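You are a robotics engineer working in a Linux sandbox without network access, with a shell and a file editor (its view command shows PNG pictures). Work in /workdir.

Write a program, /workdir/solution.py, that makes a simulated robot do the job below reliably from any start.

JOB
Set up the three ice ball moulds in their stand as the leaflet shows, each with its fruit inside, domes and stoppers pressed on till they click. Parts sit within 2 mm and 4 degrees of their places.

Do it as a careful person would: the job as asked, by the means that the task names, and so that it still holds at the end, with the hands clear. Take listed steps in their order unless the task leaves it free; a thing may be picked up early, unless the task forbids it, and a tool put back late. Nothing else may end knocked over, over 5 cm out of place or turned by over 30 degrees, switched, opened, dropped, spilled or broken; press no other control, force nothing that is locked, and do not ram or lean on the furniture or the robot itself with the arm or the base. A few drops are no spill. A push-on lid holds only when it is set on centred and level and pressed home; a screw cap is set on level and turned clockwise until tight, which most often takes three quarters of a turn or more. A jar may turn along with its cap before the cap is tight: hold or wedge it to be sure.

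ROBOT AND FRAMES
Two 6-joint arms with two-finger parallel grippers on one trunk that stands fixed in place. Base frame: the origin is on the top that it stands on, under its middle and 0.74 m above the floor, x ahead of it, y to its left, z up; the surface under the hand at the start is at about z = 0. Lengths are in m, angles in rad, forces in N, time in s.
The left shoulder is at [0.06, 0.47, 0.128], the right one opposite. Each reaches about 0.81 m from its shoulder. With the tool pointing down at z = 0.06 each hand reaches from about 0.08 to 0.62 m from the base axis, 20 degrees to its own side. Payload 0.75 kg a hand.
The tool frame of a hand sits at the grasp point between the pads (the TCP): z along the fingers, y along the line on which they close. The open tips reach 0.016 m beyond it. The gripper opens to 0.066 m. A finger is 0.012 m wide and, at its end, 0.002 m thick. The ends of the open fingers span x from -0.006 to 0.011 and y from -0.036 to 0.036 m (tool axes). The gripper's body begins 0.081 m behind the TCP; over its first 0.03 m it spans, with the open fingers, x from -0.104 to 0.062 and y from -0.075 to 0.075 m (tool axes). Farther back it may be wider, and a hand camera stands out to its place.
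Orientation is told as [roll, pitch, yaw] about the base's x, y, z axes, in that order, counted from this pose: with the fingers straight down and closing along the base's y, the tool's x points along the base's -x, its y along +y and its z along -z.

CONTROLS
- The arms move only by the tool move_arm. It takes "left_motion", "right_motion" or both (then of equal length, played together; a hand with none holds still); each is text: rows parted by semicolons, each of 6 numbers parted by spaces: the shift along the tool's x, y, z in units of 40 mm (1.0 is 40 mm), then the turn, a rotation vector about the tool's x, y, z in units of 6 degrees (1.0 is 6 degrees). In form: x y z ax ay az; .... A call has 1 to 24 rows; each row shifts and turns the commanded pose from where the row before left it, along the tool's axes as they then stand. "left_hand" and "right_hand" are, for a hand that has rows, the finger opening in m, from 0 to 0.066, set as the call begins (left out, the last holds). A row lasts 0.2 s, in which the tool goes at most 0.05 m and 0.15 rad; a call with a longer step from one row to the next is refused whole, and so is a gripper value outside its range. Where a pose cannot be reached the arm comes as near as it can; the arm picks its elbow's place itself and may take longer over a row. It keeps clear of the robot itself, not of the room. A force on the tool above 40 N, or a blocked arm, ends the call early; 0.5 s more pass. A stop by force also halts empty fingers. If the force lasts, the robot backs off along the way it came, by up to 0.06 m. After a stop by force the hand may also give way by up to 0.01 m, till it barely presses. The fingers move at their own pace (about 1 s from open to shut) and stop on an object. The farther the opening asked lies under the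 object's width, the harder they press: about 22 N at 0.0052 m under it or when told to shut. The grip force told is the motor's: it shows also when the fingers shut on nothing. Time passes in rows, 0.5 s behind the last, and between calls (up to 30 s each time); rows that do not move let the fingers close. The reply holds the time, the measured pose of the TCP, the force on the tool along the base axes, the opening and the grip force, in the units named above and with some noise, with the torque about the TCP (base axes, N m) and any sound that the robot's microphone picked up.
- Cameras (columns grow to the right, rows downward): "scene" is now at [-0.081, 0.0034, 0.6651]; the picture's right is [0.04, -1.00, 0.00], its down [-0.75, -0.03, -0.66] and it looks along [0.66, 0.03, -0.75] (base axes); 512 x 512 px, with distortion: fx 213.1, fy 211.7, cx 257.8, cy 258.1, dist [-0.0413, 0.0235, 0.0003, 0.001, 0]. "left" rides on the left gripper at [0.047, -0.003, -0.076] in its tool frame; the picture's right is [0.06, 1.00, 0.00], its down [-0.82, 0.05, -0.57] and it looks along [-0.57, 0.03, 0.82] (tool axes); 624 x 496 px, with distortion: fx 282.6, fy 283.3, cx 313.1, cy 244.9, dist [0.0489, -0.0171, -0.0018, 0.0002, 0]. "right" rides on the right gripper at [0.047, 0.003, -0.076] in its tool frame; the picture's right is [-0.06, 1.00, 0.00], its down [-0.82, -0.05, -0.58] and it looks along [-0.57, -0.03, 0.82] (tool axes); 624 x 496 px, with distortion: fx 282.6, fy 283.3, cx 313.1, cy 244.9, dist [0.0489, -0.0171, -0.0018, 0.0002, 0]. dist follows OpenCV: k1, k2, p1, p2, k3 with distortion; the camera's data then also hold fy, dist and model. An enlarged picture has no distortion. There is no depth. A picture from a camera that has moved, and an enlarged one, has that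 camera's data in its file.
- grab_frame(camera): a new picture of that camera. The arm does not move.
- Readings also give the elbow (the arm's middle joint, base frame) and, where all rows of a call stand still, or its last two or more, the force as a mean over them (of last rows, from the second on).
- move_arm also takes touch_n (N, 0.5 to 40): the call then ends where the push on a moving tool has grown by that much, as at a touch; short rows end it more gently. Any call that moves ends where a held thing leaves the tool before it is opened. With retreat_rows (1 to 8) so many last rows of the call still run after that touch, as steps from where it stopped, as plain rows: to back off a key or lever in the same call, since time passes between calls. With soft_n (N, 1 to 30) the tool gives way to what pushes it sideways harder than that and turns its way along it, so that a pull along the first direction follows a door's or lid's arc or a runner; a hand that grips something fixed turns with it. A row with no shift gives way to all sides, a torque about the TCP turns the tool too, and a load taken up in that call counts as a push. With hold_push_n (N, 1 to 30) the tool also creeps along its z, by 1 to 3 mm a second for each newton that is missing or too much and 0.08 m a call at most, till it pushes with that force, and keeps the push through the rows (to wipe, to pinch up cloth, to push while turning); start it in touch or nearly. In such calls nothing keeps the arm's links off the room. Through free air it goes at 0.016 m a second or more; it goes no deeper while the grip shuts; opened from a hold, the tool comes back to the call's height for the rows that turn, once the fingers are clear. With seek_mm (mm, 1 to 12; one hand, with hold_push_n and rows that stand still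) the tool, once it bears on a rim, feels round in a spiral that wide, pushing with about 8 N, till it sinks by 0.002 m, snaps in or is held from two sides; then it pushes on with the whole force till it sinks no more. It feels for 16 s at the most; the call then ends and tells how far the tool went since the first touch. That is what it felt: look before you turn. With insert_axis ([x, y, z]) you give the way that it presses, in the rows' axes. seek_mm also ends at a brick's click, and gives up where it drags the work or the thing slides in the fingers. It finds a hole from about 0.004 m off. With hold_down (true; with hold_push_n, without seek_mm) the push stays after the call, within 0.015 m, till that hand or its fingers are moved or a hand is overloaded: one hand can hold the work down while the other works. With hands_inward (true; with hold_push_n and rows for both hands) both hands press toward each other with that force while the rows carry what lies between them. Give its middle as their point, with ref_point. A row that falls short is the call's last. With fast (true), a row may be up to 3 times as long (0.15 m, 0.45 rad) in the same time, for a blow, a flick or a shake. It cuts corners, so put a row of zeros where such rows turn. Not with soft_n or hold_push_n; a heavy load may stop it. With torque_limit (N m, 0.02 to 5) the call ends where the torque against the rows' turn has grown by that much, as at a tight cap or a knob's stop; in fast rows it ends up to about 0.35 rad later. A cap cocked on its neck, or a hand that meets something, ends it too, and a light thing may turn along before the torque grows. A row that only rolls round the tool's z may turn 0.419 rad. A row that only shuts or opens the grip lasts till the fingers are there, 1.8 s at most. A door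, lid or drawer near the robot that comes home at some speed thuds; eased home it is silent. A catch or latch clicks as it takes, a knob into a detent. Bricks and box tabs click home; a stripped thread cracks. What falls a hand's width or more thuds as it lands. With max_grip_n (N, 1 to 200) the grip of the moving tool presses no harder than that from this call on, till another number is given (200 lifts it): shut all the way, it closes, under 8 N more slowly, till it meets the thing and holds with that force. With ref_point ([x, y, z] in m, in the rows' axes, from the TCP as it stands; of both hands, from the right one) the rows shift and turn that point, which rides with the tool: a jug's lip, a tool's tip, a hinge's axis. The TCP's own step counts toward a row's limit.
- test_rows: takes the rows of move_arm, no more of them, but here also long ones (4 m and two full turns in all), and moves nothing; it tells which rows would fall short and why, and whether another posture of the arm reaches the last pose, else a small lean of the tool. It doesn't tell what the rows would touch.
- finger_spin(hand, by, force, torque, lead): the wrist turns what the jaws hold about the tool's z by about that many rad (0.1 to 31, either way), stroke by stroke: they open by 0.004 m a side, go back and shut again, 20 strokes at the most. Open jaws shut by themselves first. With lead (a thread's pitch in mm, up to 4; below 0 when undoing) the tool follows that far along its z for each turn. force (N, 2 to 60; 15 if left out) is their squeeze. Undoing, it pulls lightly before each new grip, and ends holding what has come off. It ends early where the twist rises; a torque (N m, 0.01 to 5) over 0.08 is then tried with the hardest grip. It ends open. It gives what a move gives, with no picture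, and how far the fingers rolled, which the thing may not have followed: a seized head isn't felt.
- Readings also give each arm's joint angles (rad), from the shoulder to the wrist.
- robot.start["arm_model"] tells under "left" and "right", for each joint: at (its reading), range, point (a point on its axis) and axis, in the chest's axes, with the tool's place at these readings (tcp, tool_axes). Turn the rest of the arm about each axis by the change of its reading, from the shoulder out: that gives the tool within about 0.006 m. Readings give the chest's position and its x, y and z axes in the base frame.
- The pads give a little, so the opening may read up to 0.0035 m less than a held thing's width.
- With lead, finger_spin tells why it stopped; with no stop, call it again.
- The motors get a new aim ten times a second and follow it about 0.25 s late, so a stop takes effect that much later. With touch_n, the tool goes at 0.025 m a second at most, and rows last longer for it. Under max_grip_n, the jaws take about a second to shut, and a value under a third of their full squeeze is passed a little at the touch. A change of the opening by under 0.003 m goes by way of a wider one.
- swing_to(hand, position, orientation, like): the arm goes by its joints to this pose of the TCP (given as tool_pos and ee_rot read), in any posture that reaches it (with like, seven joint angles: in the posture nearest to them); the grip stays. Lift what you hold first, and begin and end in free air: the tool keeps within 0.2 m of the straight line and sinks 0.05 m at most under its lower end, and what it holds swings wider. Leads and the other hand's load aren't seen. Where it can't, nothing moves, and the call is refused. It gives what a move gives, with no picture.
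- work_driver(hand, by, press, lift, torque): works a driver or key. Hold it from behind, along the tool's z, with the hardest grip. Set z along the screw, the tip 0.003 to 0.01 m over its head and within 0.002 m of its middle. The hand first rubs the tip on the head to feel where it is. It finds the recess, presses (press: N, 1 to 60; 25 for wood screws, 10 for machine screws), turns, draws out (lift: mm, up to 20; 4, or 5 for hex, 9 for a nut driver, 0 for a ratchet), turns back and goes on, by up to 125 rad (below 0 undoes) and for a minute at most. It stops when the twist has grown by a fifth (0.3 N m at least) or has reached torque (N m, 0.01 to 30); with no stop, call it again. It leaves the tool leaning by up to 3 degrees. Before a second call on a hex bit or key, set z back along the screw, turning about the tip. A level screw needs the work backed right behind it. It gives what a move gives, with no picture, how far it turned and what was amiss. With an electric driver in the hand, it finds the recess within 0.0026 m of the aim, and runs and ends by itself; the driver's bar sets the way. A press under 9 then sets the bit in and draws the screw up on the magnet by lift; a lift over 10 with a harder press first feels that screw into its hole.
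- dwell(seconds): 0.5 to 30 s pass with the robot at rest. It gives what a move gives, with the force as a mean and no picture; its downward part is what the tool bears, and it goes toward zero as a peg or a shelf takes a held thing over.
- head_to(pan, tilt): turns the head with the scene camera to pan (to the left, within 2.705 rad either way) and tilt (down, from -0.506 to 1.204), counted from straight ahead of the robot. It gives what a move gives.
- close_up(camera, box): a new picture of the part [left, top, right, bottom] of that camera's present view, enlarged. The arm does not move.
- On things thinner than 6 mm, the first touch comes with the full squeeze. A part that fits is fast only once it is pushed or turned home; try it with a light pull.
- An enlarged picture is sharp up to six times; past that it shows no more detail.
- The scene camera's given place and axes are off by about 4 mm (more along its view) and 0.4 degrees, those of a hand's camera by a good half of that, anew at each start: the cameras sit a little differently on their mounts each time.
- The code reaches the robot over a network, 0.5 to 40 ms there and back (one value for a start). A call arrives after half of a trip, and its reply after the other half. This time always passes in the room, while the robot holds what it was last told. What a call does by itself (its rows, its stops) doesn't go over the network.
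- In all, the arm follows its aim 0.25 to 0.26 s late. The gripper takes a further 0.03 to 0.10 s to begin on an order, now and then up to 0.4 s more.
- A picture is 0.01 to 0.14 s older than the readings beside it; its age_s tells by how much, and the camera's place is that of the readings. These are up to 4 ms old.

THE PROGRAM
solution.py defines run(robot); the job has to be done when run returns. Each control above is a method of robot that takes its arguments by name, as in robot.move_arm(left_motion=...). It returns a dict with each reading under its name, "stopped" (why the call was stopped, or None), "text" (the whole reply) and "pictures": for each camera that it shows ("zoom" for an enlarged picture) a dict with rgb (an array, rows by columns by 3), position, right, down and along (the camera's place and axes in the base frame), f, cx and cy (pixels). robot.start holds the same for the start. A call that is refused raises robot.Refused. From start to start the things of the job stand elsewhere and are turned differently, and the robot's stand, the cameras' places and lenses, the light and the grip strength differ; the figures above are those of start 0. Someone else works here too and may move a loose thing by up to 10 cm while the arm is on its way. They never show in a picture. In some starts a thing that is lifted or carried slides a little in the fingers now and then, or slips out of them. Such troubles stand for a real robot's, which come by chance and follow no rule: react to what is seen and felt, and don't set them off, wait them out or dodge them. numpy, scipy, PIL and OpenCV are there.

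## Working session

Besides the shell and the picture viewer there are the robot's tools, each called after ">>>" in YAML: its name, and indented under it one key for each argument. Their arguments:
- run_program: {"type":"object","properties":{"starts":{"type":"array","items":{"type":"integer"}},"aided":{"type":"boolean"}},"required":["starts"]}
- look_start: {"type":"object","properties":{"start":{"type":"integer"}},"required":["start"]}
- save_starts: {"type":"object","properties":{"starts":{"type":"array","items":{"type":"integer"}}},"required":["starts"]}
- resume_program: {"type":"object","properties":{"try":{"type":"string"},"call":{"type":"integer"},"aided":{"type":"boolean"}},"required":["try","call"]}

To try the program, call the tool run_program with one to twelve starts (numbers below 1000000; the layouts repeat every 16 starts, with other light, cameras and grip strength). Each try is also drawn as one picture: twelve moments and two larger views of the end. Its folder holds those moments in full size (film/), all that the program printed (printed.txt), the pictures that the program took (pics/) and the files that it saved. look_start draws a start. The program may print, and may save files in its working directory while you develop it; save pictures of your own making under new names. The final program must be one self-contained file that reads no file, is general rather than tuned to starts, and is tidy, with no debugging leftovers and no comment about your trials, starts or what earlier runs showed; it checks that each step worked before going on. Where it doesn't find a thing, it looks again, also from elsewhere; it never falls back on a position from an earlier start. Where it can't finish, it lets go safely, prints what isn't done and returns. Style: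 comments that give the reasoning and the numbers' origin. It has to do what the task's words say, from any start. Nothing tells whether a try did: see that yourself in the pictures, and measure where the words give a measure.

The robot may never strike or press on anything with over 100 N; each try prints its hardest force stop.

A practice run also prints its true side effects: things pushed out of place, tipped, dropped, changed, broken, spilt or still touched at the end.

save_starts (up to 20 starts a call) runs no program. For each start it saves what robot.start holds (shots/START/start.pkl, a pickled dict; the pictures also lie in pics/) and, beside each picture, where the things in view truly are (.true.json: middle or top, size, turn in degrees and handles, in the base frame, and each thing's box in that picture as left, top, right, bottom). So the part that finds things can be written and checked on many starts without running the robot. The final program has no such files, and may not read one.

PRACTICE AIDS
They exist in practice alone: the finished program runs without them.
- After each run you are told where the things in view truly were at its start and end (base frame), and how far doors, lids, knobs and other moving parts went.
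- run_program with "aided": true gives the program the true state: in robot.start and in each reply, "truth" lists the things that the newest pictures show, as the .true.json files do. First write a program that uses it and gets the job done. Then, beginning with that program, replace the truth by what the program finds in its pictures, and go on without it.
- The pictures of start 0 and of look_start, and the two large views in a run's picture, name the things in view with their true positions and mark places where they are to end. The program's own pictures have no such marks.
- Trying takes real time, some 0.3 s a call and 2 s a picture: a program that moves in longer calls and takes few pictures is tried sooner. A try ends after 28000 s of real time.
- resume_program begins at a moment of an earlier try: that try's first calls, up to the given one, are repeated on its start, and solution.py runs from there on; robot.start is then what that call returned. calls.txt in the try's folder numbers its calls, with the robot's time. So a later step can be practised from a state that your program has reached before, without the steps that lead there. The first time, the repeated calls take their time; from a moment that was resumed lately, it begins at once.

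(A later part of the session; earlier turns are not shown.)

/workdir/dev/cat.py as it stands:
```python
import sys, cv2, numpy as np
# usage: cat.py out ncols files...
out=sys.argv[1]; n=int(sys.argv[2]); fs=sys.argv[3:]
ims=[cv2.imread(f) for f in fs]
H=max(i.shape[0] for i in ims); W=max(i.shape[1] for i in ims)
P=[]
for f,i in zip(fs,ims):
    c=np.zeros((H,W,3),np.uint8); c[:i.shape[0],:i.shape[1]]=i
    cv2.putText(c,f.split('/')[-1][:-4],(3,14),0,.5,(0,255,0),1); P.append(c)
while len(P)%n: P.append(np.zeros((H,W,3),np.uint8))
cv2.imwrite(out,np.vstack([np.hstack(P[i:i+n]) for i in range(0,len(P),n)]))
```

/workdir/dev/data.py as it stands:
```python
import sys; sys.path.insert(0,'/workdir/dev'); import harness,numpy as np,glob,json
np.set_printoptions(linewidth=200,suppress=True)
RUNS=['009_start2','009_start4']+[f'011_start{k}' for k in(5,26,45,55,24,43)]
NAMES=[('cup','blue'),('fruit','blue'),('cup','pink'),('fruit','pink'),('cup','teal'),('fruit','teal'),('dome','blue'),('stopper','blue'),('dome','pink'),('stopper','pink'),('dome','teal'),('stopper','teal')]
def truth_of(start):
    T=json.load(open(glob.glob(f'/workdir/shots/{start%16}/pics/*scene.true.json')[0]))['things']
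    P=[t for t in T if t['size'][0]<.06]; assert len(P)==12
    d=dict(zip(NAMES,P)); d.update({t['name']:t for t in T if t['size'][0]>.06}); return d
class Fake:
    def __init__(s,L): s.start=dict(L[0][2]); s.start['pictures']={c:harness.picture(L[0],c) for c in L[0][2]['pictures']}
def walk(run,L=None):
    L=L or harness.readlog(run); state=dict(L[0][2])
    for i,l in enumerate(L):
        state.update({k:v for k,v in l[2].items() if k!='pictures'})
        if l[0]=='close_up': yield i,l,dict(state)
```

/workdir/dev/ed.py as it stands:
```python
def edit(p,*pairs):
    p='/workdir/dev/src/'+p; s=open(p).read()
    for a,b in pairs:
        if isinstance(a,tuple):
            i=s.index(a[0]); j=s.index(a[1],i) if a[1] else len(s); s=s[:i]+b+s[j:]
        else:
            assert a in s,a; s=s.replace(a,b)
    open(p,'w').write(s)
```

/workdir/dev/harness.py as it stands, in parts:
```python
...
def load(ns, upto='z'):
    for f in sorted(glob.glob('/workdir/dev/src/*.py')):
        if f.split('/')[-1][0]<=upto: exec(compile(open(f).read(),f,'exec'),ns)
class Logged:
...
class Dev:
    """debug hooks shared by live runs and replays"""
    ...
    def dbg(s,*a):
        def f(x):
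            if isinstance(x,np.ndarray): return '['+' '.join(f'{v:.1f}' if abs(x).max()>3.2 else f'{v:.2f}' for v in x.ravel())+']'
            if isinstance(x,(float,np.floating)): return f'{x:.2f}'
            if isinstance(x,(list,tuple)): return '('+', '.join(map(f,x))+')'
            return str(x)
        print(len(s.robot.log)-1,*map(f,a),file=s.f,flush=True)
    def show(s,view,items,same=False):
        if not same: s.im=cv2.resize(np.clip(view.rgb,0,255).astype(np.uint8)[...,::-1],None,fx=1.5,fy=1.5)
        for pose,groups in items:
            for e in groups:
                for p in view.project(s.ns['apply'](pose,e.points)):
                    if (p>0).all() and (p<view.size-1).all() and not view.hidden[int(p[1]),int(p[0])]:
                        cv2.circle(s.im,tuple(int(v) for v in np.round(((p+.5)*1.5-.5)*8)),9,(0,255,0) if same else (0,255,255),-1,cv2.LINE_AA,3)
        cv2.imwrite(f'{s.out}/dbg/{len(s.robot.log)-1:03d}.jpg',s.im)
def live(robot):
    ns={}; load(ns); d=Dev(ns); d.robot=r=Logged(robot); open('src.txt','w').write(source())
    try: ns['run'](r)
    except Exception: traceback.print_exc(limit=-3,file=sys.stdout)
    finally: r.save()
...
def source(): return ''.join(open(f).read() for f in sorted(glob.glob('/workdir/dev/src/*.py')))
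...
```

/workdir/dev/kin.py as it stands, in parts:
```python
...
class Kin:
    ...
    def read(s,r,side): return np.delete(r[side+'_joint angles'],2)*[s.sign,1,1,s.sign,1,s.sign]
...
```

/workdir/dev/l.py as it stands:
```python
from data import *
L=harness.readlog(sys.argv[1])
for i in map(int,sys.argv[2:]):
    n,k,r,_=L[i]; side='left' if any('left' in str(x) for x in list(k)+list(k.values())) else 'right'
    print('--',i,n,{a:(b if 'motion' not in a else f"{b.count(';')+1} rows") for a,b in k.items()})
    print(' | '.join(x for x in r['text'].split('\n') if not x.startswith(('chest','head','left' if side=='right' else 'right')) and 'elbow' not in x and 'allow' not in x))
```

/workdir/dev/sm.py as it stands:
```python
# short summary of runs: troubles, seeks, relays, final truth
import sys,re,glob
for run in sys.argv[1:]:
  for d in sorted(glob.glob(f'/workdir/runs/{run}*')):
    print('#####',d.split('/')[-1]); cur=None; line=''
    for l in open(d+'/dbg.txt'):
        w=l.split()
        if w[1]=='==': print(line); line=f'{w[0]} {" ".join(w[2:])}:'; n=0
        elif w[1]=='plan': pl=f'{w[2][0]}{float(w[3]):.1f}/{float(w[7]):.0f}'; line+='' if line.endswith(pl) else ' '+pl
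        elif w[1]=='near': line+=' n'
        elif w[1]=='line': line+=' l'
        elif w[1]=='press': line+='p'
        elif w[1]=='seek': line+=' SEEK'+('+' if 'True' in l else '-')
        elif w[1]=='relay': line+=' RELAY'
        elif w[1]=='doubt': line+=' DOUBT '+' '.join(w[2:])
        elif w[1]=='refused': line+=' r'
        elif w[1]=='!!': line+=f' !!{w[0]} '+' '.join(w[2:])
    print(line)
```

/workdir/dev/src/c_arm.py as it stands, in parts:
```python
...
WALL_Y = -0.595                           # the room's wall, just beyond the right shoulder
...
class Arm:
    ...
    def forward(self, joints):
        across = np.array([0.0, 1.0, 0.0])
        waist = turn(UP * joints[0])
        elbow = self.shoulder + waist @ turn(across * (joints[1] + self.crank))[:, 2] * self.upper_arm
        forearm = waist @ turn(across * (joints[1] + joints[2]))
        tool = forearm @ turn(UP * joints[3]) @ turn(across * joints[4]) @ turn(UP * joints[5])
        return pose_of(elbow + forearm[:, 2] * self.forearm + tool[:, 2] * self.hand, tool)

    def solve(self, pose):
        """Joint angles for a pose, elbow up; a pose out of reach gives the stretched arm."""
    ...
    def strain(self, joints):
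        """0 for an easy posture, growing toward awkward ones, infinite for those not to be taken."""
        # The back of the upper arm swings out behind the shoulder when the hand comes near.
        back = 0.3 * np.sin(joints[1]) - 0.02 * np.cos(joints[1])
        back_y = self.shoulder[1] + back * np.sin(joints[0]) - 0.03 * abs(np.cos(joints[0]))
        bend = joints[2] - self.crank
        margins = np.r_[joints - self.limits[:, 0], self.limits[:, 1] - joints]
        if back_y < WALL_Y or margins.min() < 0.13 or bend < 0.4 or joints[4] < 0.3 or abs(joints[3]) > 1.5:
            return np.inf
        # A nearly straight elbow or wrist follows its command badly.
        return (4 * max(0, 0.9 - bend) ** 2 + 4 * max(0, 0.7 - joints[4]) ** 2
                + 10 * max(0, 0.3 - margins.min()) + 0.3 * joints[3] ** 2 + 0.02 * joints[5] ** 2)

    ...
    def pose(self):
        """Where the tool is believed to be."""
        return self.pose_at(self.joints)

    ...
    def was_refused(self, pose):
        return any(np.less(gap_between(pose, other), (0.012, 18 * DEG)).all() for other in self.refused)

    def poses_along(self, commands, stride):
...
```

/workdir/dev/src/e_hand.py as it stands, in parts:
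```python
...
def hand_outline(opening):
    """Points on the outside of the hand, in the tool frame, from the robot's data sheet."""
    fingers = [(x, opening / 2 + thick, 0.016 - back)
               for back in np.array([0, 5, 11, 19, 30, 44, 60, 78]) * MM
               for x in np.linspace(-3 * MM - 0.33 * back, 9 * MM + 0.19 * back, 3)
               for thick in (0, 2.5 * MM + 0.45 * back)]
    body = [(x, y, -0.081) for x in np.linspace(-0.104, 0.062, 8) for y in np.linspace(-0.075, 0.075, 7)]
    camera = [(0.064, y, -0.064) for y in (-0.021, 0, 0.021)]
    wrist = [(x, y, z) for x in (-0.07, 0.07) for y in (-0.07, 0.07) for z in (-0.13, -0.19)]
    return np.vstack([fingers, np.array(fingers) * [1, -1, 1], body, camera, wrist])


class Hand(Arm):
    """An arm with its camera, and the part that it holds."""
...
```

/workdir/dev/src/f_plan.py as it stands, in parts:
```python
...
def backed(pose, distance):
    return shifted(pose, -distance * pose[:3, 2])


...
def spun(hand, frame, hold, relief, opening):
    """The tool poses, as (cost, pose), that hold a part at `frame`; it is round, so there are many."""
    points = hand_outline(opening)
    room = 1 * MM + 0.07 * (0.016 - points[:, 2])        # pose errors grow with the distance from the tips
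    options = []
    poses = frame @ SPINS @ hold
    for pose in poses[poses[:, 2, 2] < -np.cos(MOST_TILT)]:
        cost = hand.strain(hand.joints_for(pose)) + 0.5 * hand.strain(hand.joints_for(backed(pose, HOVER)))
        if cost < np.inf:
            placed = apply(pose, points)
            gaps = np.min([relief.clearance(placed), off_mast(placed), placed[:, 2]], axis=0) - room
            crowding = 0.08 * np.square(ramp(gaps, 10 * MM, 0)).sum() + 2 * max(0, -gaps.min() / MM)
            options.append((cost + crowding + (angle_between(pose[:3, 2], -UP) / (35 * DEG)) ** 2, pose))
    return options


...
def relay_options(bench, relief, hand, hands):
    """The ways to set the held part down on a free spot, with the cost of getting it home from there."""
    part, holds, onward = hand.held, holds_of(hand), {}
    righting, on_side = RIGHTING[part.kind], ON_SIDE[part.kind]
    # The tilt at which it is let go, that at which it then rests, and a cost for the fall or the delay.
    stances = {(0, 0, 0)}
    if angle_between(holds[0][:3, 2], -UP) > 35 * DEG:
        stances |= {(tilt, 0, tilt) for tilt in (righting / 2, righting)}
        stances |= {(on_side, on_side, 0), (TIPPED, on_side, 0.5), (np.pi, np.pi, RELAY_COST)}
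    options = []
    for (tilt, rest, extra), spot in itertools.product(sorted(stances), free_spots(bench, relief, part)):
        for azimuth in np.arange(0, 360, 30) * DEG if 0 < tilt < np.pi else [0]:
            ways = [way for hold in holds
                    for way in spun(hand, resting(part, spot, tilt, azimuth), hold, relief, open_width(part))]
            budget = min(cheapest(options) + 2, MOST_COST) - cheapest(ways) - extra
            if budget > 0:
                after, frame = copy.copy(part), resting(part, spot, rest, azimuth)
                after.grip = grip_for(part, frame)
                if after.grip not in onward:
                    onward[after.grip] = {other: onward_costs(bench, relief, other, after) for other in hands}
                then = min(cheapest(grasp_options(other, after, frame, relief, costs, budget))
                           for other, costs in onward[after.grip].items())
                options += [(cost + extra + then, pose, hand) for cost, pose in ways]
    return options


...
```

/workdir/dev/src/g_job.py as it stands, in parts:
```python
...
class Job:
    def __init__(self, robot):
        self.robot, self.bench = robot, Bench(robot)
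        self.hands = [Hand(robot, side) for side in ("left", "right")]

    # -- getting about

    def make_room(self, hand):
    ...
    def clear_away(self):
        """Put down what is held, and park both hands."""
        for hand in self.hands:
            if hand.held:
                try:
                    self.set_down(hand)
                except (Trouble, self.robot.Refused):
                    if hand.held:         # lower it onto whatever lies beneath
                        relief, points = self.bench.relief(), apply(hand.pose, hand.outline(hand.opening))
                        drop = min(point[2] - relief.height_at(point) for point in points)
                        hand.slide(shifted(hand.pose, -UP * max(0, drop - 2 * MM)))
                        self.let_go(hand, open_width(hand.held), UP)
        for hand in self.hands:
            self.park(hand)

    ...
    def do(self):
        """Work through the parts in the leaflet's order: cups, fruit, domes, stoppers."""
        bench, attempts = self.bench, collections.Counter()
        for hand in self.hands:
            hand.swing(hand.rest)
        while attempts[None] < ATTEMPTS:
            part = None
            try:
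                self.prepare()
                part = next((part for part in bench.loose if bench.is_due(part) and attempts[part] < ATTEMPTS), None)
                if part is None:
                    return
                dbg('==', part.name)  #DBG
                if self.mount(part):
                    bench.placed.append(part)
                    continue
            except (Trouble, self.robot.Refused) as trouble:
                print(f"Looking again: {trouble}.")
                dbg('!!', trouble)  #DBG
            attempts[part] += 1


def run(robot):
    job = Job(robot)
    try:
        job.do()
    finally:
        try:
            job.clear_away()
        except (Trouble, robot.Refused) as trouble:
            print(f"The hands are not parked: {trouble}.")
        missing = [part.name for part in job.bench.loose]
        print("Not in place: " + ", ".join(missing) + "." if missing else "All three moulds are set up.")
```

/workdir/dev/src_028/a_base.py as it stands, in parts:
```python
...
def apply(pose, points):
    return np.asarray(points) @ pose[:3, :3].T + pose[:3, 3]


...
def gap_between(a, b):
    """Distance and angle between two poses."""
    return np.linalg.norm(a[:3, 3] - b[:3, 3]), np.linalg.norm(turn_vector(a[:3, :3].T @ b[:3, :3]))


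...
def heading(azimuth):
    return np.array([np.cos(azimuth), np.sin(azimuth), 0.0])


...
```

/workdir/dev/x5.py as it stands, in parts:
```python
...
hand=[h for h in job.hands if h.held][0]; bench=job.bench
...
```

```bash
cd /workdir/dev; R=../runs/030_start14/dbg; python3 cat.py ../view/a.png 3 $R/233.jpg $R/237.jpg $R/258.jpg; python3 -c "
import cv2; im=cv2.imread('../view/a.png'); cv2.imwrite('../view/a.png',cv2.resize(im,None,fx=.6,fy=.6))"; python3 l.py 030_start14 235 236 239 240 241 | cut -c1-600
```

```text
-- 235 move_arm {'right_motion': '1 rows', 'max_grip_n': 200, 'right_hand': 0.0}
time: 348.8 | right_tool_pos: [0.4011, -0.3412, 0.0552] | right_ee_rot: [-0.009, -0.083, -1.565] | right_ft_force: [0.7, 0.6, 4.6] | right_mean force: [0.55, 0.37, 3.1] | right_moment: [0.02, 0.11, -0.01] | right_gripper_width: 0.0202 | right_gripper_force: 33.4 | right_joint angles: [0.401, 0.195, 0.0, 1.925, -0.084, 1.065, 2.009]
-- 236 move_arm {'right_motion': '3 rows'}
time: 350.0 | right_tool_pos: [0.4004, -0.3413, 0.0829] | right_ee_rot: [0.002, -0.079, -1.566] | right_ft_force: [-0.4, 0.8, -1.8] | right_moment: [0.02, -0.13, 0.03] | right_gripper_width: 0.0202 | right_gripper_force: 0.0 | right_joint angles: [0.401, 0.141, 0.0, 1.895, -0.08, 1.134, 2.0]
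-- 239 move_arm {'right_motion': '24 rows'}
time: 352.5 | right_tool_pos: [0.4015, -0.3412, 0.0858] | right_ee_rot: [0.002, -0.078, -1.564] | right_ft_force: [0.1, -0.1, -1.7] | right_moment: [-0.03, 0.01, 0.01] | right_gripper_width: 0.0001 | right_gripper_force: 25.7 | right_joint angles: [0.401, 0.14, 0.0, 1.887, -0.08, 1.145, 1.998] | stopped in row 1 (right hand): the held thing left the tool; the commanded pose is now the measured one
-- 240 move_arm {'right_motion': '1 rows', 'right_hand': 0.036}
time: 353.9 | right_tool_pos: [0.4017, -0.341, 0.0857] | right_ee_rot: [0.002, -0.078, -1.564] | right_ft_force: [0.8, 0.2, 0.6] | right_mean force: [0.04, 0.55, 0.55] | right_moment: [-0.08, 0.09, 0.0] | right_gripper_width: 0.0361 | right_gripper_force: 0.0 | right_joint angles: [0.401, 0.14, 0.0, 1.887, -0.08, 1.145, 1.998]
-- 241 move_arm {'right_motion': '2 rows'}
time: 354.8 | right_tool_pos: [0.402, -0.3401, 0.1245] | right_ee_rot: [0.023, -0.072, -1.562] | right_ft_force: [0.2, 0.6, -1.8] | right_moment: [0.01, -0.05, 0.01] | right_gripper_width: 0.0361 | right_gripper_force: 0.1 | right_joint angles: [0.403, 0.08, 0.0, 1.826, -0.079, 1.243, 1.99]
```

View /workdir/view/a.png

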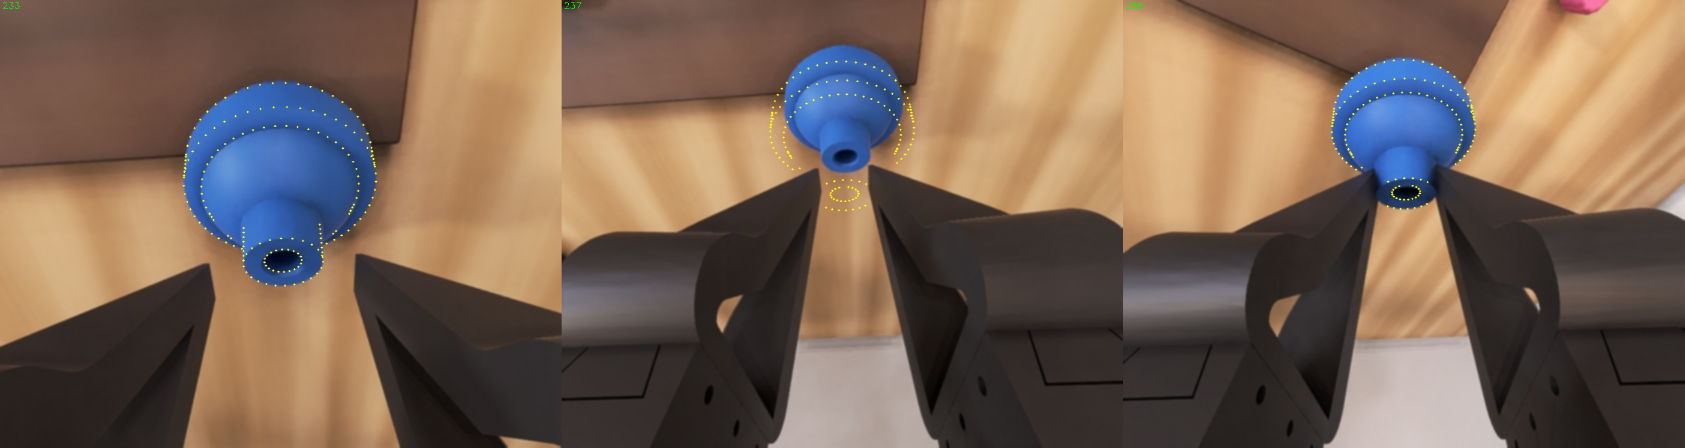

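```bash
cd /workdir/dev; cat > p4.py <<'E'
import harness,pickle,numpy as np,re
ns={}; harness.load(ns); globals().update(ns)
D=pickle.load(open('probe.pkl','rb'))[900:]
class R: pass
r=R(); r.start=pickle.load(open('/workdir/shots/0/start.pkl','rb')); H={s:Hand(r,s) for s in ('left','right')}
for s,q in (('right',[1.60,0.60,1.58,-0.72,1.18,2.04]),('left',[-1.62,0.60,1.56,0.72,1.13,-2.02]),('right',[1.65,0.67,1.53,-0.62,1.52,2.52]),('left',[-1.62,0.63,1.60,1.12,0.87,-1.88])):
    P=H[s].forward(np.array(q)); D+= [(s,P,np.array(q),'x'),(s,backed(P,.06),H[s].solve(backed(P,.06)),'x')]
rows=[]
for s,P,q,t in D:
    w=P[:3,3]-P[:3,2]*H[s].hand; o=np.hypot(*apply(P,hand_outline(.066))[:,:2].T).min()
    if o>.033 or t=='x': rows.append((np.hypot(*w[:2]),o,w,t))
rows.sort(key=lambda r:r[0])
for d,o,w,t in rows[:45]+[r for r in rows[45:] if r[3]]: print(round(d,3),round(o,3),np.round(w,3),(t or '')[:1])
print(H['left'].hand)
E
python3 p4.py
```

```text
0.003 0.022 [0.001 0.003 0.223] x
0.01 0.034 [ 0.01  -0.002  0.218] x
0.023 0.051 [0.022 0.004 0.15 ] x
0.026 0.064 [0.024 0.008 0.212] 
0.027 0.064 [0.027 0.    0.183] 
0.029 0.032 [-0.003  0.029  0.191] x
0.03 0.062 [0.025 0.015 0.253] 
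0.03 0.045 [-0.008  0.029  0.251] 
0.031 0.016 [-0.015  0.027  0.191] x
0.037 0.058 [0.037 0.003 0.175] x
0.038 0.045 [0.037 0.009 0.152] x
0.044 0.041 [ 0.037 -0.024  0.249] 
0.047 0.068 [ 0.046 -0.006  0.17 ] x
0.049 0.043 [0.031 0.038 0.244] 
0.052 0.036 [-0.011 -0.051  0.214] 
0.06 0.035 [0.036 0.048 0.23 ] 
0.063 0.054 [0.058 0.025 0.253] 
0.066 0.062 [0.063 0.018 0.292] 
0.066 0.034 [ 0.057 -0.034  0.248] 
0.067 0.038 [0.065 0.016 0.259] 
0.072 0.049 [ 0.06  -0.039  0.263] 
0.075 0.063 [0.035 0.066 0.264] 
0.079 0.065 [ 0.058 -0.053  0.214] 
0.081 0.055 [ 0.081 -0.     0.242] 
0.082 0.041 [0.081 0.014 0.234] 
0.082 0.039 [ 0.065 -0.051  0.23 ] 
0.085 0.034 [0.054 0.065 0.209] 
0.085 0.037 [0.06  0.059 0.177] r
0.088 0.046 [0.022 0.085 0.197] r
0.088 0.033 [0.078 0.04  0.193] 
0.089 0.045 [0.089 0.005 0.189] 
0.093 0.045 [0.085 0.036 0.314] 
0.1 0.033 [ 0.067 -0.074  0.259] 
0.102 0.039 [0.1   0.02  0.238] 
0.103 0.04 [ 0.102 -0.002  0.23 ] 
0.103 0.034 [ 0.047 -0.091  0.278] 
0.103 0.061 [ 0.102 -0.014  0.287] 
0.104 0.046 [ 0.066 -0.08   0.307] 
0.104 0.057 [ 0.017 -0.103  0.222] 
0.104 0.056 [0.098 0.036 0.229] 
0.105 0.055 [ 0.1   -0.029  0.317] 
0.105 0.062 [0.104 0.015 0.303] 
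0.106 0.075 [0.095 0.046 0.228] 
0.106 0.051 [0.095 0.048 0.266] 
0.107 0.08 [ 0.08  -0.072  0.227] 
0.127 0.036 [0.062 0.11  0.192] r
0.154 0.034 [0.149 0.039 0.193] r
0.198 0.046 [0.134 0.146 0.203] r
0.19972228218203394
```

```bash
cd /workdir/dev; cat > /tmp/e.py <<'E'
from ed import edit
edit('c_arm.py',
('''        if back_y < WALL_Y or margins.min() < 0.13 or bend < 0.4 or joints[4] < 0.3 or abs(joints[3]) > 1.5:
            return np.inf
''','''        # Seen from above, the forearm has to stay clear of the scene camera's mast at the origin.
        reach = self.upper_arm * np.sin(joints[1] + self.crank) + self.forearm * np.sin(joints[1] + joints[2])
        out = heading(joints[0])
        by_mast = np.linalg.norm((self.shoulder + out * np.clip(-self.shoulder @ out, 0, reach))[:2])
        if (back_y < WALL_Y or by_mast < 0.085 or margins.min() < 0.13 or bend < 0.4 or joints[4] < 0.3
                or abs(joints[3]) > 1.5):
            return np.inf
'''),
('''        return any(np.less(gap_between(pose, other), (0.012, 18 * DEG)).all() for other in self.refused)
''','''        near = [other for other in self.refused if np.linalg.norm((pose - other)[:3, 3]) < 0.012]
        return any(gap_between(pose, other)[1] < 18 * DEG for other in near)
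'''))
edit('f_plan.py',
('        if cost < np.inf:\n','        if cost < np.inf and not hand.was_refused(pose):\n'),
('''                options += [(cost + extra + then, pose, hand) for cost, pose in ways]
''','''                # A spot that has been tried has not served.
                then += sum(np.linalg.norm((spot - tried[:3, 3])[:2]) < 0.04 for tried in part.grasps)
                options += [(cost + extra + then, pose, hand) for cost, pose in ways]
'''))
edit('e_hand.py',
('for x in (-0.07, 0.07) for y in (-0.07, 0.07) for z in (-0.13, -0.19)]','for x in (-0.07, 0, 0.07) for y in (-0.07, 0, 0.07) for z in (-0.13, -0.19)]'))
E
PYTHONPATH=. python3 /tmp/e.py; time python3 harness.py 030_start13 323 333; cat x5.py
```

```text
import harness, numpy as np, sys, time
class R:
    class Refused(Exception): pass
    log=[0]
ns,job,loc=harness.restore(sys.argv[1],int(sys.argv[2]),R,'/tmp/rp'); globals().update(ns); ns['dbg']=print
hand=[h for h in job.hands if h.held][0]; bench=job.bench
t=time.time(); o=relay_options(bench,bench.relief(),hand,job.hands); print(time.time()-t,len(o))
for c,p,h in sorted(o,key=lambda o:o[0])[:8]:
    q=p@hand.grasp; print(round(c,1),q[:3,3].round(3),q[:3,2].round(2),round(angle_between(p[:3,2],-UP)/DEG),hand.joints_for(p).round(2))
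real	1m17.241s
user	1m16.148s
sys	0m1.287s
```

```bash
cd /workdir/dev; mkdir -p /tmp/rp; python3 x5.py 030_start13 333; cat x3.py
```

```text
1.9783828258514404 343
6.3 [0.19  0.054 0.009] [-0.87  0.5   0.  ] 0 [ 1.34  0.77  1.09  0.05  1.32 -1.24]
6.4 [ 0.4   -0.049  0.009] [-0. -1.  0.] 0 [0.84 0.69 1.22 0.06 1.25 2.45]
6.4 [ 0.19  -0.054  0.009] [-0.87 -0.5   0.  ] 0 [ 1.28  0.37  1.79  0.05  1.01 -2.35]
6.5 [ 0.174 -0.05   0.009] [ 0.5  -0.87  0.  ] 0 [1.25 0.37 1.79 0.06 1.01 2.33]
6.6 [ 0.4   -0.072  0.009] [-0.  1.  0.] 0 [ 0.86  0.74  1.13  0.06  1.3  -0.68]
6.9 [0.4   0.011 0.009] [-0. -1.  0.] 0 [0.91 0.89 0.85 0.06 1.43 2.51]
7.1 [0.114 0.07  0.009] [ 0.5  -0.87  0.  ] 0 [1.43 0.69 1.23 0.06 1.25 2.51]
7.3 [0.126 0.05  0.009] [-0.5   0.87  0.  ] 0 [ 1.45  0.74  1.13  0.06  1.3  -0.61]
import harness, numpy as np, sys, time
class R:
    class Refused(Exception): pass
    log=[0]
ns,job,loc=harness.restore(sys.argv[1],int(sys.argv[2]),R,'/tmp/rp'); globals().update(ns); ns['dbg']=print
part=loc['hover_over']['part']; bench=job.bench
print(part.name, part.middle.round(3), part.pose[:3,2].round(2))
relief=bench.relief(without=part)
for hand in job.hands:
    for lean in np.arange(-90,91,10)*DEG:
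        s=cheapest(seat_options(bench,relief,hand,part,holding(part,lean)))
        p=cheapest(spun(hand,squared(part),holding(part,lean),relief,open_width(part)))
        if abs(lean)>30*DEG: print(hand.side,round(lean/DEG),round(s,1),round(p,1))
t=time.time(); pick_options(bench,hand,part); print(time.time()-t)
```

```bash
cd /workdir/dev; python3 - <<'E'
s=open('harness.py').read()
s=s.replace('''def live(robot):
    ns={}; load(ns); d=Dev(ns); d.robot=r=Logged(robot); open('src.txt','w').write(source())
''','''FUZZ=\'\'\'
_rng=np.random.default_rng(SEED); _todo={}; _play=Arm.play
def _fuzzy(self,poses,opening=None,**o):
    p=getattr(self,'held',None)
    if p is None or o or opening is not None: return _play(self,poses,opening,**o)
    if p.name not in _todo: _todo[p.name]=int(_rng.integers(4,62)) if _rng.random()<SHARE else 10**6
    n=_todo[p.name]; _todo[p.name]-=len(poses)
    if not 0<=n<len(poses): return _play(self,poses)
    if n: _play(self,poses[:n])
    dbg('FUZZ',p.name,self.pose[:3,3]/MM)
    _play(self,(poses[n:]+[poses[-1]]*3)[:3],self.opening+0.007); _play(self,[self.command],0.0)
    self.command,self.exact,self.lead,self.ways=self.reading,False,np.zeros(6),None
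    return 'the held thing left the tool'
Arm.play=_fuzzy
\'\'\'
def live(robot,fuzz=None,share=1.0):
    ns={}; load(ns); d=Dev(ns); d.robot=r=Logged(robot); extra=''
    if fuzz is not None:
        extra=FUZZ.replace('SEED',str(fuzz+int(abs(robot.start['left_tool_pos'][0])*1e4))).replace('SHARE',str(share)); exec(extra,ns)
    open('src.txt','w').write(source()+extra)
''')
open('harness.py','w').write(s)
s=open('sm.py').read()
s=s.replace("        elif w[1]=='refused'","        elif w[1]=='FUZZ': line+=' FUZZ'+l[l.index('['):].strip()\n        elif w[1]=='refused'").replace("' '.join(w[2:])\n    print","' '.join(w[2:]).replace('slipped out of the fingers','slip')\n    print")
s=s.replace("glob.glob(f'/workdir/runs/{run}*')","glob.glob(f'/workdir/runs/{run}'+('' if 'start' in run else '*'))")
open('sm.py','w').write(s)
E
cat > build.py <<'E'
import glob,re,ast,sys
head='''"""Set up three ice ball moulds in their stand: cups, fruit, domes, stoppers.

The scene camera finds the stand and the parts by fitting their shapes to its pictures. The arms'
readings are some millimetres and degrees off, so each grasp and each insertion is lined up by the
hand's own camera. A cup or a fruit counts as in place when it is seen there, a dome or a stopper
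when it has clicked. After every step, and after any mishap, the table is looked over again.
"""
'''
text=head+''.join(open(f).read() for f in sorted(glob.glob('/workdir/dev/src/*.py')))
lines=[l for l in text.split('\n') if not l.rstrip().endswith('#DBG')]
text='\n'.join(lines)
text=re.sub(r'\n+(# -{20,})',r'\n\n\n\1',text)
ast.parse(text); assert 'dbg(' not in text and 'show(' not in text
open(sys.argv[1] if len(sys.argv)>1 else '/workdir/solution.py','w').write(text)
print(len(text.split('\n')),'lines; over 120:',sum(len(l)>120 for l in text.split('\n')))
E
python3 build.py /tmp/built.py; python3 -m pyflakes /tmp/built.py 2>&1 | head; cat > /tmp/e.py <<'E'
from ed import edit
edit('g_job.py',
('''        self.hands = [Hand(robot, side) for side in ("left", "right")]
''','''        self.hands = [Hand(robot, side) for side in ("left", "right")]
        # The last two come from a picture that shows too little for a fit.
        self.setbacks = (Trouble, robot.Refused, ValueError, cv2.error)
'''),
('except (Trouble, self.robot.Refused):','except self.setbacks:'),
('except (Trouble, self.robot.Refused) as trouble:','except self.setbacks as trouble:'),
("                dbg('!!', trouble)  #DBG\n","                dbg('!!', trouble if isinstance(trouble, Trouble) else 'EXC ' + __import__('traceback').format_exc().replace('\\n', '|')[-600:])  #DBG\n"),
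('except (Trouble, robot.Refused) as trouble:','except job.setbacks as trouble:'))
E
PYTHONPATH=. python3 /tmp/e.py; cat > ../solution.py <<'E'
import sys; sys.path.insert(0,'/workdir/dev')
import harness
def run(robot): harness.live(robot, fuzz=1)
E
```

```text
python3.13: No module named pyflakesTraceback (most recent call last):
  File "/workdir/dev/build.py", line 14, in <module>
    ast.parse(text); assert 'dbg(' not in text and 'show(' not in text
    ~~~~~~~~~^^^^^^
    return compile(source, filename, mode, flags,
                   _feature_version=feature_version, optimize=optimize)
  File "<unknown>", line 1873
    if not found:
IndentationError: expected an indented block after 'if' statement on line 1872
```

>>> run_program:
  starts: [13,16]
  aided: true

```text
start 13: the program ran to its end; ended at 1743 s after 1157 calls; force stops 0; side effects: none; picture: runs/031_start13/film.png
truly, at the start (base frame, m): mould cup middle [0.38, 0.241, 0.029], turned 159.0 degrees; cherry middle [0.438, 0.181, 0.011], turned 179.0 degrees; mould cup middle [0.476, 0.323, 0.023], turned 33.0 degrees; melon ball middle [0.259, 0.444, 0.023], turned 120.0 degrees; mould cup middle [0.39, 0.057, 0.018], turned 17.0 degrees; green grape middle [0.299, 0.367, 0.021], turned 19.0 degrees; mould dome middle [0.399, -0.382, 0.022], turned 105.0 degrees; mould stopper middle [0.39, -0.069, 0.012], turned 79.0 degrees; mould dome middle [0.176, -0.054, 0.021], turned 177.0 degrees; mould stopper middle [0.41, -0.217, 0.009], turned 79.0 degrees; mould dome middle [0.207, -0.39, 0.021], turned 38.0 degrees; mould stopper middle [0.291, -0.342, 0.023], turned -135.0 degrees; dome board middle [0.289, -0.245, 0.01], turned -92.0 degrees; ice mould stand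 middle [0.28, 0.05, 0.012], turned -90.0 degrees; ice ball moulds leaflet middle [0.588, 0.034, 0.133], turned -86.0 degrees; fruit board middle [0.35, 0.331, 0.007], turned -93.0 degrees
truly, at the end (base frame, m): mould cup middle [0.285, 0.126, 0.028], turned 60.0 degrees; cherry middle [0.288, 0.124, 0.028], turned -119.0 degrees; mould cup middle [0.286, 0.05, 0.028], turned -177.0 degrees; melon ball middle [0.286, 0.049, 0.028], turned 77.0 degrees; mould cup middle [0.285, -0.025, 0.028], turned 4.0 degrees; green grape middle [0.285, -0.025, 0.026], turned -2.0 degrees; mould dome middle [0.283, 0.128, 0.062], turned -147.0 degrees; mould stopper middle [0.39, -0.069, 0.012], turned 79.0 degrees; mould dome middle [0.286, 0.05, 0.06], turned 167.0 degrees; mould stopper middle [0.286, 0.05, 0.083], turned 49.0 degrees; mould dome middle [0.285, -0.025, 0.06], turned 47.0 degrees; mould stopper middle [0.285, -0.025, 0.083], turned -45.0 degrees; fruit board middle [0.35, 0.331, 0.007], turned -93.0 degrees; dome board middle [0.289, -0.245, 0.01], turned -92.0 degrees; checked tea towel middle [0.267, 0.7, 0.019], its own corners [[0.354, 0.665, 0.01], [0.28, 0.741, 0.001], [0.174, 0.782, 0.001], [0.284, 0.634, 0.042]], 20% lying open; cocktail napkin middle [0.105, 0.698, 0.015], its own corners [[0.082, 0.72, 0.004], [0.071, 0.82, 0.001], [0.094, 0.636, 0.033], [0.187, 0.652, 0.001]], 32% lying open
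Looking again: the blue cup slipped out of the fingers.
Looking again: the pink cup slipped out of the fingers.
Looking again: the teal cup slipped out of the fingers.
Looking again: the cherry slipped out of the fingers.
Looking again: the melon ball slipped out of the fingers.
Looking again: the grape slipped out of the fingers.
Looking again: the blue dome slipped out of the fingers.
Looking again: the blue dome is not where it was seen.
Looking again: the blue dome is not where it was seen.
Looking again: the blue dome is not where it was seen.
Looking again: the blue dome is not where it was seen.
Looking again: the fingers did not close on the blue dome.
Looking again: the blue dome is nowhere to be seen.
Looking again: the blue dome is not where it was seen.
Looking again: the blue dome is not where it was seen.
Looking again: the pink dome slipped out of the fingers.
Looking again: the teal dome slipped out of the fingers.
Looking again: the pink stopper slipped out of the fingers.
Looking again: the teal stopper slipped out of the fingers.
Not in place: blue dome, blue stopper.

start 16: the program ran to its end; ended at 1685 s after 1116 calls; force stops 0; side effects: none; picture: runs/031_start16/film.png
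truly, at the start (base frame, m): mould cup middle [0.421, 0.399, 0.029], turned -146.0 degrees; cherry middle [0.178, 0.232, 0.011], turned -111.0 degrees; mould cup middle [0.245, 0.399, 0.026], turned -146.0 degrees; melon ball middle [0.305, 0.237, 0.023], turned 162.0 degrees; mould cup middle [0.182, 0.12, 0.018], turned 166.0 degrees; green grape middle [0.366, 0.114, 0.01], turned -134.0 degrees; mould dome middle [0.211, -0.314, 0.027], turned -20.0 degrees; mould stopper middle [0.304, -0.255, 0.023], turned 77.0 degrees; mould dome middle [0.299, -0.375, 0.021], turned -9.0 degrees; mould stopper middle [0.171, -0.212, 0.012], turned -44.0 degrees; mould dome middle [0.386, 0.007, 0.021], turned 32.0 degrees; mould stopper middle [0.193, -0.14, 0.012], turned 128.0 degrees; ice mould stand middle [0.28, 0.05, 0.012], turned -90.0 degrees; dome board middle [0.325, -0.218, 0.01], turned -90.0 degrees; fruit board middle [0.352, 0.331, 0.007], turned -93.0 degrees; ice ball moulds leaflet middle [0.584, 0.04, 0.133], turned -93.0 degrees
truly, at the end (base frame, m): mould cup middle [0.285, 0.126, 0.028], turned -160.0 degrees; mould cup middle [0.285, 0.05, 0.028], turned 48.0 degrees; melon ball middle [0.286, 0.051, 0.028], turned 171.0 degrees; mould cup middle [0.285, -0.025, 0.028], turned 152.0 degrees; green grape middle [0.285, -0.025, 0.026], turned -38.0 degrees; mould dome middle [0.285, 0.126, 0.06], turned -116.0 degrees; mould stopper middle [0.285, 0.126, 0.083], turned 30.0 degrees; mould dome middle [0.285, 0.05, 0.06], turned 24.0 degrees; mould stopper middle [0.285, 0.05, 0.083], turned -14.0 degrees; mould dome middle [0.287, -0.024, 0.062], turned 16.0 degrees; mould stopper middle [0.193, -0.14, 0.012], turned 128.0 degrees; fruit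 board middle [0.352, 0.331, 0.007], turned -93.0 degrees; dome board middle [0.325, -0.218, 0.01], turned -90.0 degrees; checked tea towel middle [0.267, 0.7, 0.019], its own corners [[0.354, 0.665, 0.01], [0.28, 0.741, 0.001], [0.174, 0.782, 0.001], [0.284, 0.634, 0.042]], 20% lying open; cocktail napkin middle [0.105, 0.698, 0.015], its own corners [[0.082, 0.72, 0.004], [0.071, 0.82, 0.001], [0.094, 0.636, 0.033], [0.187, 0.652, 0.001]], 32% lying open
Looking again: the blue cup slipped out of the fingers.
Looking again: the pink cup slipped out of the fingers.
Looking again: the pink cup slipped out of the fingers.
Looking again: the teal cup slipped out of the fingers.
Looking again: the cherry slipped out of the fingers.
Looking again: the melon ball slipped out of the fingers.
Looking again: the melon ball is not where it was seen.
Looking again: the melon ball is not where it was seen.
Looking again: the grape slipped out of the fingers.
Looking again: the blue dome slipped out of the fingers.
Looking again: the pink dome slipped out of the fingers.
Looking again: the teal dome slipped out of the fingers.
Looking again: the right arm was stopped on its way: it is not where it was sent.
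Looking again: the right arm was stopped on its way: it is not where it was sent.
Looking again: the teal dome is nowhere to be seen.
Looking again: the teal dome is not where it was seen.
Looking again: the teal dome is not where it was seen.
Looking again: the teal dome is not where it was seen.
Looking again: the teal dome is not where it was seen.
Looking again: the teal dome is not where it was seen.
Looking again: the blue stopper slipped out of the fingers.
Looking again: the pink stopper slipped out of the fingers.
Not in place: teal dome, teal stopper.
```

```bash
cd /workdir/dev; python3 sm.py 031 | cut -c1-230
```

```text
##### 031_start13

34 blue cup: l0.5/0 n l l FUZZ[283.5 119.5 80.3] !!56 the blue cup slip
62 blue cup: l0.7/10 l0.8/10 l lppppp
93 pink cup: l0.7/10 l0.8/10 n FUZZ[486.0 331.5 101.7] !!108 the pink cup slip
115 pink cup: l0.8/0 n l l l lpppp
150 teal cup: l0.7/0 n FUZZ[314.4 -11.7 102.0] !!165 the teal cup slip
172 teal cup: r0.6/0 l lpppp
199 cherry: l1.0/10 l1.1/10 n FUZZ[374.1 135.2 54.6] !!215 the cherry slip
222 cherry: l0.8/0 n l l
248 melon ball: l0.5/0 n FUZZ[335.3 362.4 77.3] !!263 the melon ball slip
270 melon ball: l0.6/0 n l l
297 grape: l1.4/0 n FUZZ[367.0 156.3 50.7] !!312 the grape slip
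319 grape: l1.3/0 n l l
344 blue dome: r1.6/20 n n FUZZ[298.6 123.2 107.8] !!363 the blue dome slip
369 blue dome: l0.3/10 !!375 the blue dome is not where it was seen
379 blue dome: l0.8/10 !!419 the blue dome is not where it was seen
423 blue dome: l0.4/10 !!429 the blue dome is not where it was seen
433 blue dome: l0.8/10 !!474 the blue dome is not where it was seen
480 blue dome: l0.5/0 l0.7/0 !!491 the fingers did not close on the blue dome
495 blue dome: r r r !!614 the blue dome is nowhere to be seen
618 blue dome: l0.6/10 !!707 the blue dome is not where it was seen
712 blue dome: l0.8/10 !!777 the blue dome is not where it was seen
782 pink dome: l0.0/0 l0.1/0 n n l FUZZ[290.8 50.3 97.0] !!802 the pink dome slip
808 pink dome: l0.1/0 l lppp
837 teal dome: r0.0/0 n l l FUZZ[293.6 -22.2 99.1] !!858 the teal dome slip
865 teal dome: r0.2/0 r0.4/10 l lppp
894 pink stopper: r10.8/90 r10.5/90 n RELAY FUZZ[175.5 62.8 28.1] !!915 the pink stopper slip
923 pink stopper: l6.4/50 l5.5/50 n n l l l l l l lp SEEK+
970 teal stopper: r0.3/0 n l l lp FUZZ[287.0 -19.1 106.9] !!992 the teal stopper slip DOUBT teal dome
1000 teal dome:
1127 teal stopper: r0.5/0 l lppp
##### 031_start16

34 blue cup: l0.5/0 n l lpp FUZZ[290.1 130.0 50.0] !!58 the blue cup slip
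64 blue cup:
72 pink cup: l0.7/10 l0.9/10 n FUZZ[389.3 124.0 74.1] !!87 the pink cup slip
94 pink cup: l1.0/10 l0.9/10 n !!107 the pink cup slip
114 pink cup: l1.2/10 l1.4/10 n l lpppp
143 teal cup: l0.7/0 n FUZZ[192.1 52.0 62.4] !!158 the teal cup slip
165 teal cup: r0.6/0 n l l lpppp
195 cherry: l0.8/0 n FUZZ[247.2 166.9 87.3] !!210 the cherry slip
217 cherry: l0.7/0 n l l
243 melon ball: l0.6/0 n l l FUZZ[288.9 53.6 65.8] !!263 the melon ball slip
270 melon ball: !!274 the melon ball is not where it was seen
280 melon ball: !!283 the melon ball is not where it was seen
288 melon ball:
296 grape: l1.9/10 l1.8/10 n n l FUZZ[278.5 -24.7 80.0] !!316 the grape slip
323 grape:
330 blue dome: r1.5/30 n FUZZ[189.4 126.0 86.2] !!348 the blue dome slip
354 blue dome: l0.0/0 n l lppp
381 pink dome: r0.3/10 n l l FUZZ[290.6 55.4 95.4] !!402 the pink dome slip
409 pink dome: l0.0/0 l lppp SEEK+
441 teal dome: l0.2/10 n l FUZZ[279.5 -26.7 115.1] !!459 the teal dome slip
466 teal dome: r r !!567 the right arm was stopped on its way: it is not where it was sent
575 teal dome: !!674 the right arm was stopped on its way: it is not where it was sent
682 teal dome: r r r !!800 the teal dome is nowhere to be seen
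805 teal dome: l0.5/10 !!887 the teal dome is not where it was seen
892 teal dome: l0.5/10 !!899 the teal dome is not where it was seen
904 teal dome: r0.5/20 !!910 the teal dome is not where it was seen
915 teal dome: l0.7/10 !!923 the teal dome is not where it was seen
929 teal dome: l0.8/10 !!937 the teal dome is not where it was seen
943 blue stopper: r2.2/30 n n FUZZ[365.0 -73.0 59.7] !!960 the blue stopper slip
967 blue stopper: r12.5/100 r11.0/100 n RELAY
994 blue stopper: l5.6/50 l5.4/50 n l lpp
1023 pink stopper: r0.6/10 r0.7/10 n l FUZZ[289.3 56.3 119.8] !!1041 the pink stopper slip
1048 pink stopper: l11.1/90 l10.4/90 n n RELAY
1075 pink stopper: r6.9/40 r5.4/40 n l l l lpppp
```

```bash
cd /workdir/dev; awk '$1>=363 && $1<=495' ../runs/031_start13/dbg.txt | grep -v -e ways -e 'sight ()' | cut -c1-170 | head -70; echo;  awk '$1>=459 && $1<=575' ../runs/031_start16/dbg.txt | grep -v -e ways -e 'sight ()'| cut -c1-170 | head -30; awk '$1>=992 && $1<=1127' ../runs/031_start13/dbg.txt | grep -v -e ways -e 'sight ()' | cut -c1-170 | head -20
```

```text
363 !! the blue dome slipped out of the fingers
369 == blue dome
372    on seat 0.00 0.41
372   seat? 0.61 [-2.29 -0.04 1.14] [7.6 14.8 22.3]
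373  plan left 0.30 tilt 14.51 lean 10.00 [-1.07 0.08 1.93 0.15 0.93 0.00]
375    on seat 0.00 0.05
375   seat? 0.57 [-3.7 0.3 -1.1] False
375 !! the blue dome is not where it was seen
379 == blue dome
382    on seat 0.00 0.37
382   seat? 0.60 [-2.64 -0.62 1.07] False
389   sight ((1.22, blue stopper, 1, 2))
391   sight ((1.04, blue stopper, 5, 85), (1.04, blue stopper, 20, 88), (1.07, blue stopper, 40, 88))
393   sight ((1.21, blue stopper, 1, 1))
405   sight ((1.15, blue stopper, 3, 84), (1.10, blue stopper, 3, 84))
411   sight ((1.18, blue stopper, -5, 2))
415   sight ((0.92, blue dome, 9, 30), (1.04, blue stopper, 6, 88), (0.99, blue stopper, 4, 82), (1.23, blue stopper, -2, 1))
417  plan left 0.79 tilt 26.19 lean 10.00 [-1.11 0.02 2.21 0.51 0.66 0.07]
419 !! the blue dome is not where it was seen
423 == blue dome
426    on seat 0.00 0.42
426   seat? 0.62 [-2.62 -0.36 0.45] [7.5 14.3 22.1]
427  plan left 0.38 tilt 16.56 lean 10.00 [-0.94 0.03 2.01 -0.14 0.80 -0.96]
429    on seat 0.00 0.35
429   seat? 0.59 [-1.92 -0.04 -0.98] False
429 !! the blue dome is not where it was seen
433 == blue dome
436    on seat 0.00 0.40
436   seat? 0.61 [-3.3 -0.3 0.5] False
443   sight ((1.21, blue stopper, 1, 2))
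445   sight ((1.05, blue stopper, 5, 86), (1.06, blue stopper, 20, 86), (1.07, blue stopper, 40, 88))
447   sight ((1.21, blue stopper, 1, 1))
459   sight ((1.16, blue stopper, 2, 83))
465   sight ((1.16, blue stopper, -4, 2))
469   sight ((0.99, blue dome, 26, 33), (0.97, blue stopper, 7, 88), (1.22, blue stopper, -2, 1))
471  plan left 0.78 tilt 22.96 lean 10.00 [-1.06 -0.00 2.15 0.24 0.63 2.45]
474    on seat 0.00 0.39
474   seat? 0.65 [-4.2 2.6 -0.8] False
474 !! the blue dome is not where it was seen
480 == blue dome
483    on seat 0.00 0.42
483   seat? 0.61 [-2.39 -0.64 1.29] [7.7 15.4 22.2]
484  plan left 0.45 tilt 22.22 lean 0.00 [-1.06 -0.01 2.08 0.16 0.70 1.03]
486    on seat 0.00 0.43
486   seat? 0.60 [-5.2 1.1 -1.3] [7.2 12.0 25.8]
487  plan left 0.66 tilt 25.80 lean 0.00 [-1.09 -0.03 2.13 0.26 0.62 0.91]
489   down None [0.32 -0.76 0.66] [-0.10 -0.30 1.40]
490   width 0.10 22.00
491 !! the fingers did not close on the blue dome
495 == blue dome

459 !! the teal dome slipped out of the fingers
466    on seat 0.81 0.81
466    on seat 0.81 0.81
466 == teal dome
469    on seat 0.00 0.32
469   seat? 0.65 [0.78 1.22 0.38] False
471   sight ((1.24, teal stopper, 2, 3), (1.11, teal stopper, 4, 81), (1.12, teal stopper, 17, 80), (1.09, teal stopper, 40, 84))
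472   sight ((1.25, teal stopper, 3, 2), (1.11, teal stopper, 4, 81), (1.11, teal stopper, 17, 80), (1.09, teal stopper, 40, 83))
473   sight ((1.15, teal stopper, 4, 81), (1.13, teal stopper, 18, 79), (1.11, teal stopper, 39, 77))
474   sight ((1.24, teal stopper, 2, 2))
476   sight ((1.12, teal stopper, 4, 82), (1.09, teal stopper, 17, 89), (1.08, teal stopper, 39, 84))
477   sight ((1.12, teal stopper, 4, 84), (1.12, teal stopper, 17, 80), (1.09, teal stopper, 39, 83))
492   sight ((1.01, teal stopper, 11, 75), (1.03, teal stopper, 22, 82), (1.10, teal stopper, 40, 80))
502   sight ((0.92, teal stopper, 8, 87))
508   sight ((0.90, teal stopper, 7, 84), (0.96, teal stopper, 6, 95))
512   sight ((0.92, teal stopper, 6, 94), (0.95, teal stopper, 18, 102), (0.94, teal stopper, 44, 94), (0.93, teal stopper, 4, 90), (0.95, teal stopper, 17, 178), (0.96, 
516   sight ((1.00, teal stopper, 5, 87))
520   sight ((1.24, teal stopper, -3, 1))
524   sight ((1.01, teal stopper, 5, 90), (1.11, teal stopper, -6, 0), (1.06, teal stopper, -6, 0))
540   sight ((0.91, teal stopper, 8, 90))
544   sight ((0.91, teal stopper, 39, 82), (0.93, teal stopper, 21, 90), (0.92, teal stopper, 40, 90), (1.18, teal stopper, -5, 1))
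563   refused right 0.12 [-0.74 -1.14 2.54 -0.02 1.75 -1.57]
564   refused right 0.18 [-0.74 -1.14 2.54 -0.02 1.75 -2.09]
567 !! the right arm was stopped on its way: it is not where it was sent
575    on seat 0.82 0.82
575    on seat 0.81 0.81
575 == teal dome
992 !! the teal stopper slipped out of the fingers
1000    hole -0.01
1000    on seat 0.00 0.01
1000  doubt teal dome
1000 == teal dome
1003    on seat 0.00 0.27
1003   seat? 0.51 [0.32 0.68 1.44] False
1030   sight ((0.98, teal stopper, 10, 78), (1.01, teal stopper, 26, 90), (1.09, teal stopper, 49, 96), (0.95, teal stopper, 10, 77), (1.01, teal stopper, 18, 72), (1.01,
1046   sight ((0.96, teal stopper, 48, 96), (0.94, teal stopper, 14, 84), (0.95, teal stopper, 22, 86), (0.96, teal stopper, 53, 90))
1078   sight ((0.91, teal stopper, 7, 90))
1127    hole -0.01
1127 == teal stopper
```

```bash
cd /workdir/dev; A=../runs/031_start13/dbg; B=../runs/031_start16/dbg; ls $B | awk '$1>="459" && $1<="940"' | tr '\n' ' '; python3 cat.py ../view/a.png 3 $A/372.jpg $A/375.jpg $A/486.jpg $A/1003.jpg $B/469.jpg $B/899.jpg; python3 -c "
import cv2; im=cv2.imread('../view/a.png'); cv2.imwrite('../view/a.png',cv2.resize(im,None,fx=.72,fy=.72))"; python3 l.py 031_start16 566 567 | cut -c1-700
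```

```text
469.jpg 578.jpg 685.jpg 808.jpg 895.jpg 899.jpg 907.jpg 910.jpg 918.jpg 923.jpg 932.jpg 937.jpg -- 566 move_arm {'right_motion': '24 rows', 'right_hand': 0.066}
time: 792.2 | right_tool_pos: [0.1414, -0.5257, 0.1622] | right_ee_rot: [-0.028, 0.024, 0.897] | right_ft_force: [0.3, -0.1, 1.6] | right_moment: [-0.03, -0.05, 0.02] | right_gripper_width: 0.0664 | right_gripper_force: 0.0 | right_joint angles: [-0.541, -0.937, 0.0, 2.48, -0.03, 1.573, -1.44]
-- 567 move_arm {'right_motion': '10 rows', 'right_hand': 0.066}
time: 794.8 | right_tool_pos: [0.0925, -0.505, 0.1602] | right_ee_rot: [0.01, 0.035, 1.817] | right_ft_force: [1.0, -1.1, 1.0] | right_moment: [-0.11, -0.04, -0.02] | right_gripper_width: 0.0664 | right_gripper_force: 0.1 | right_joint angles: [-0.703, -1.161, 0.0, 2.538, -0.03, 1.742, -2.525] | right hand out of reach, approached as far as the arm can: row 10 (row 10: the arm would meet the robot's body; short by 0.003 m and 0.052 rad)
```

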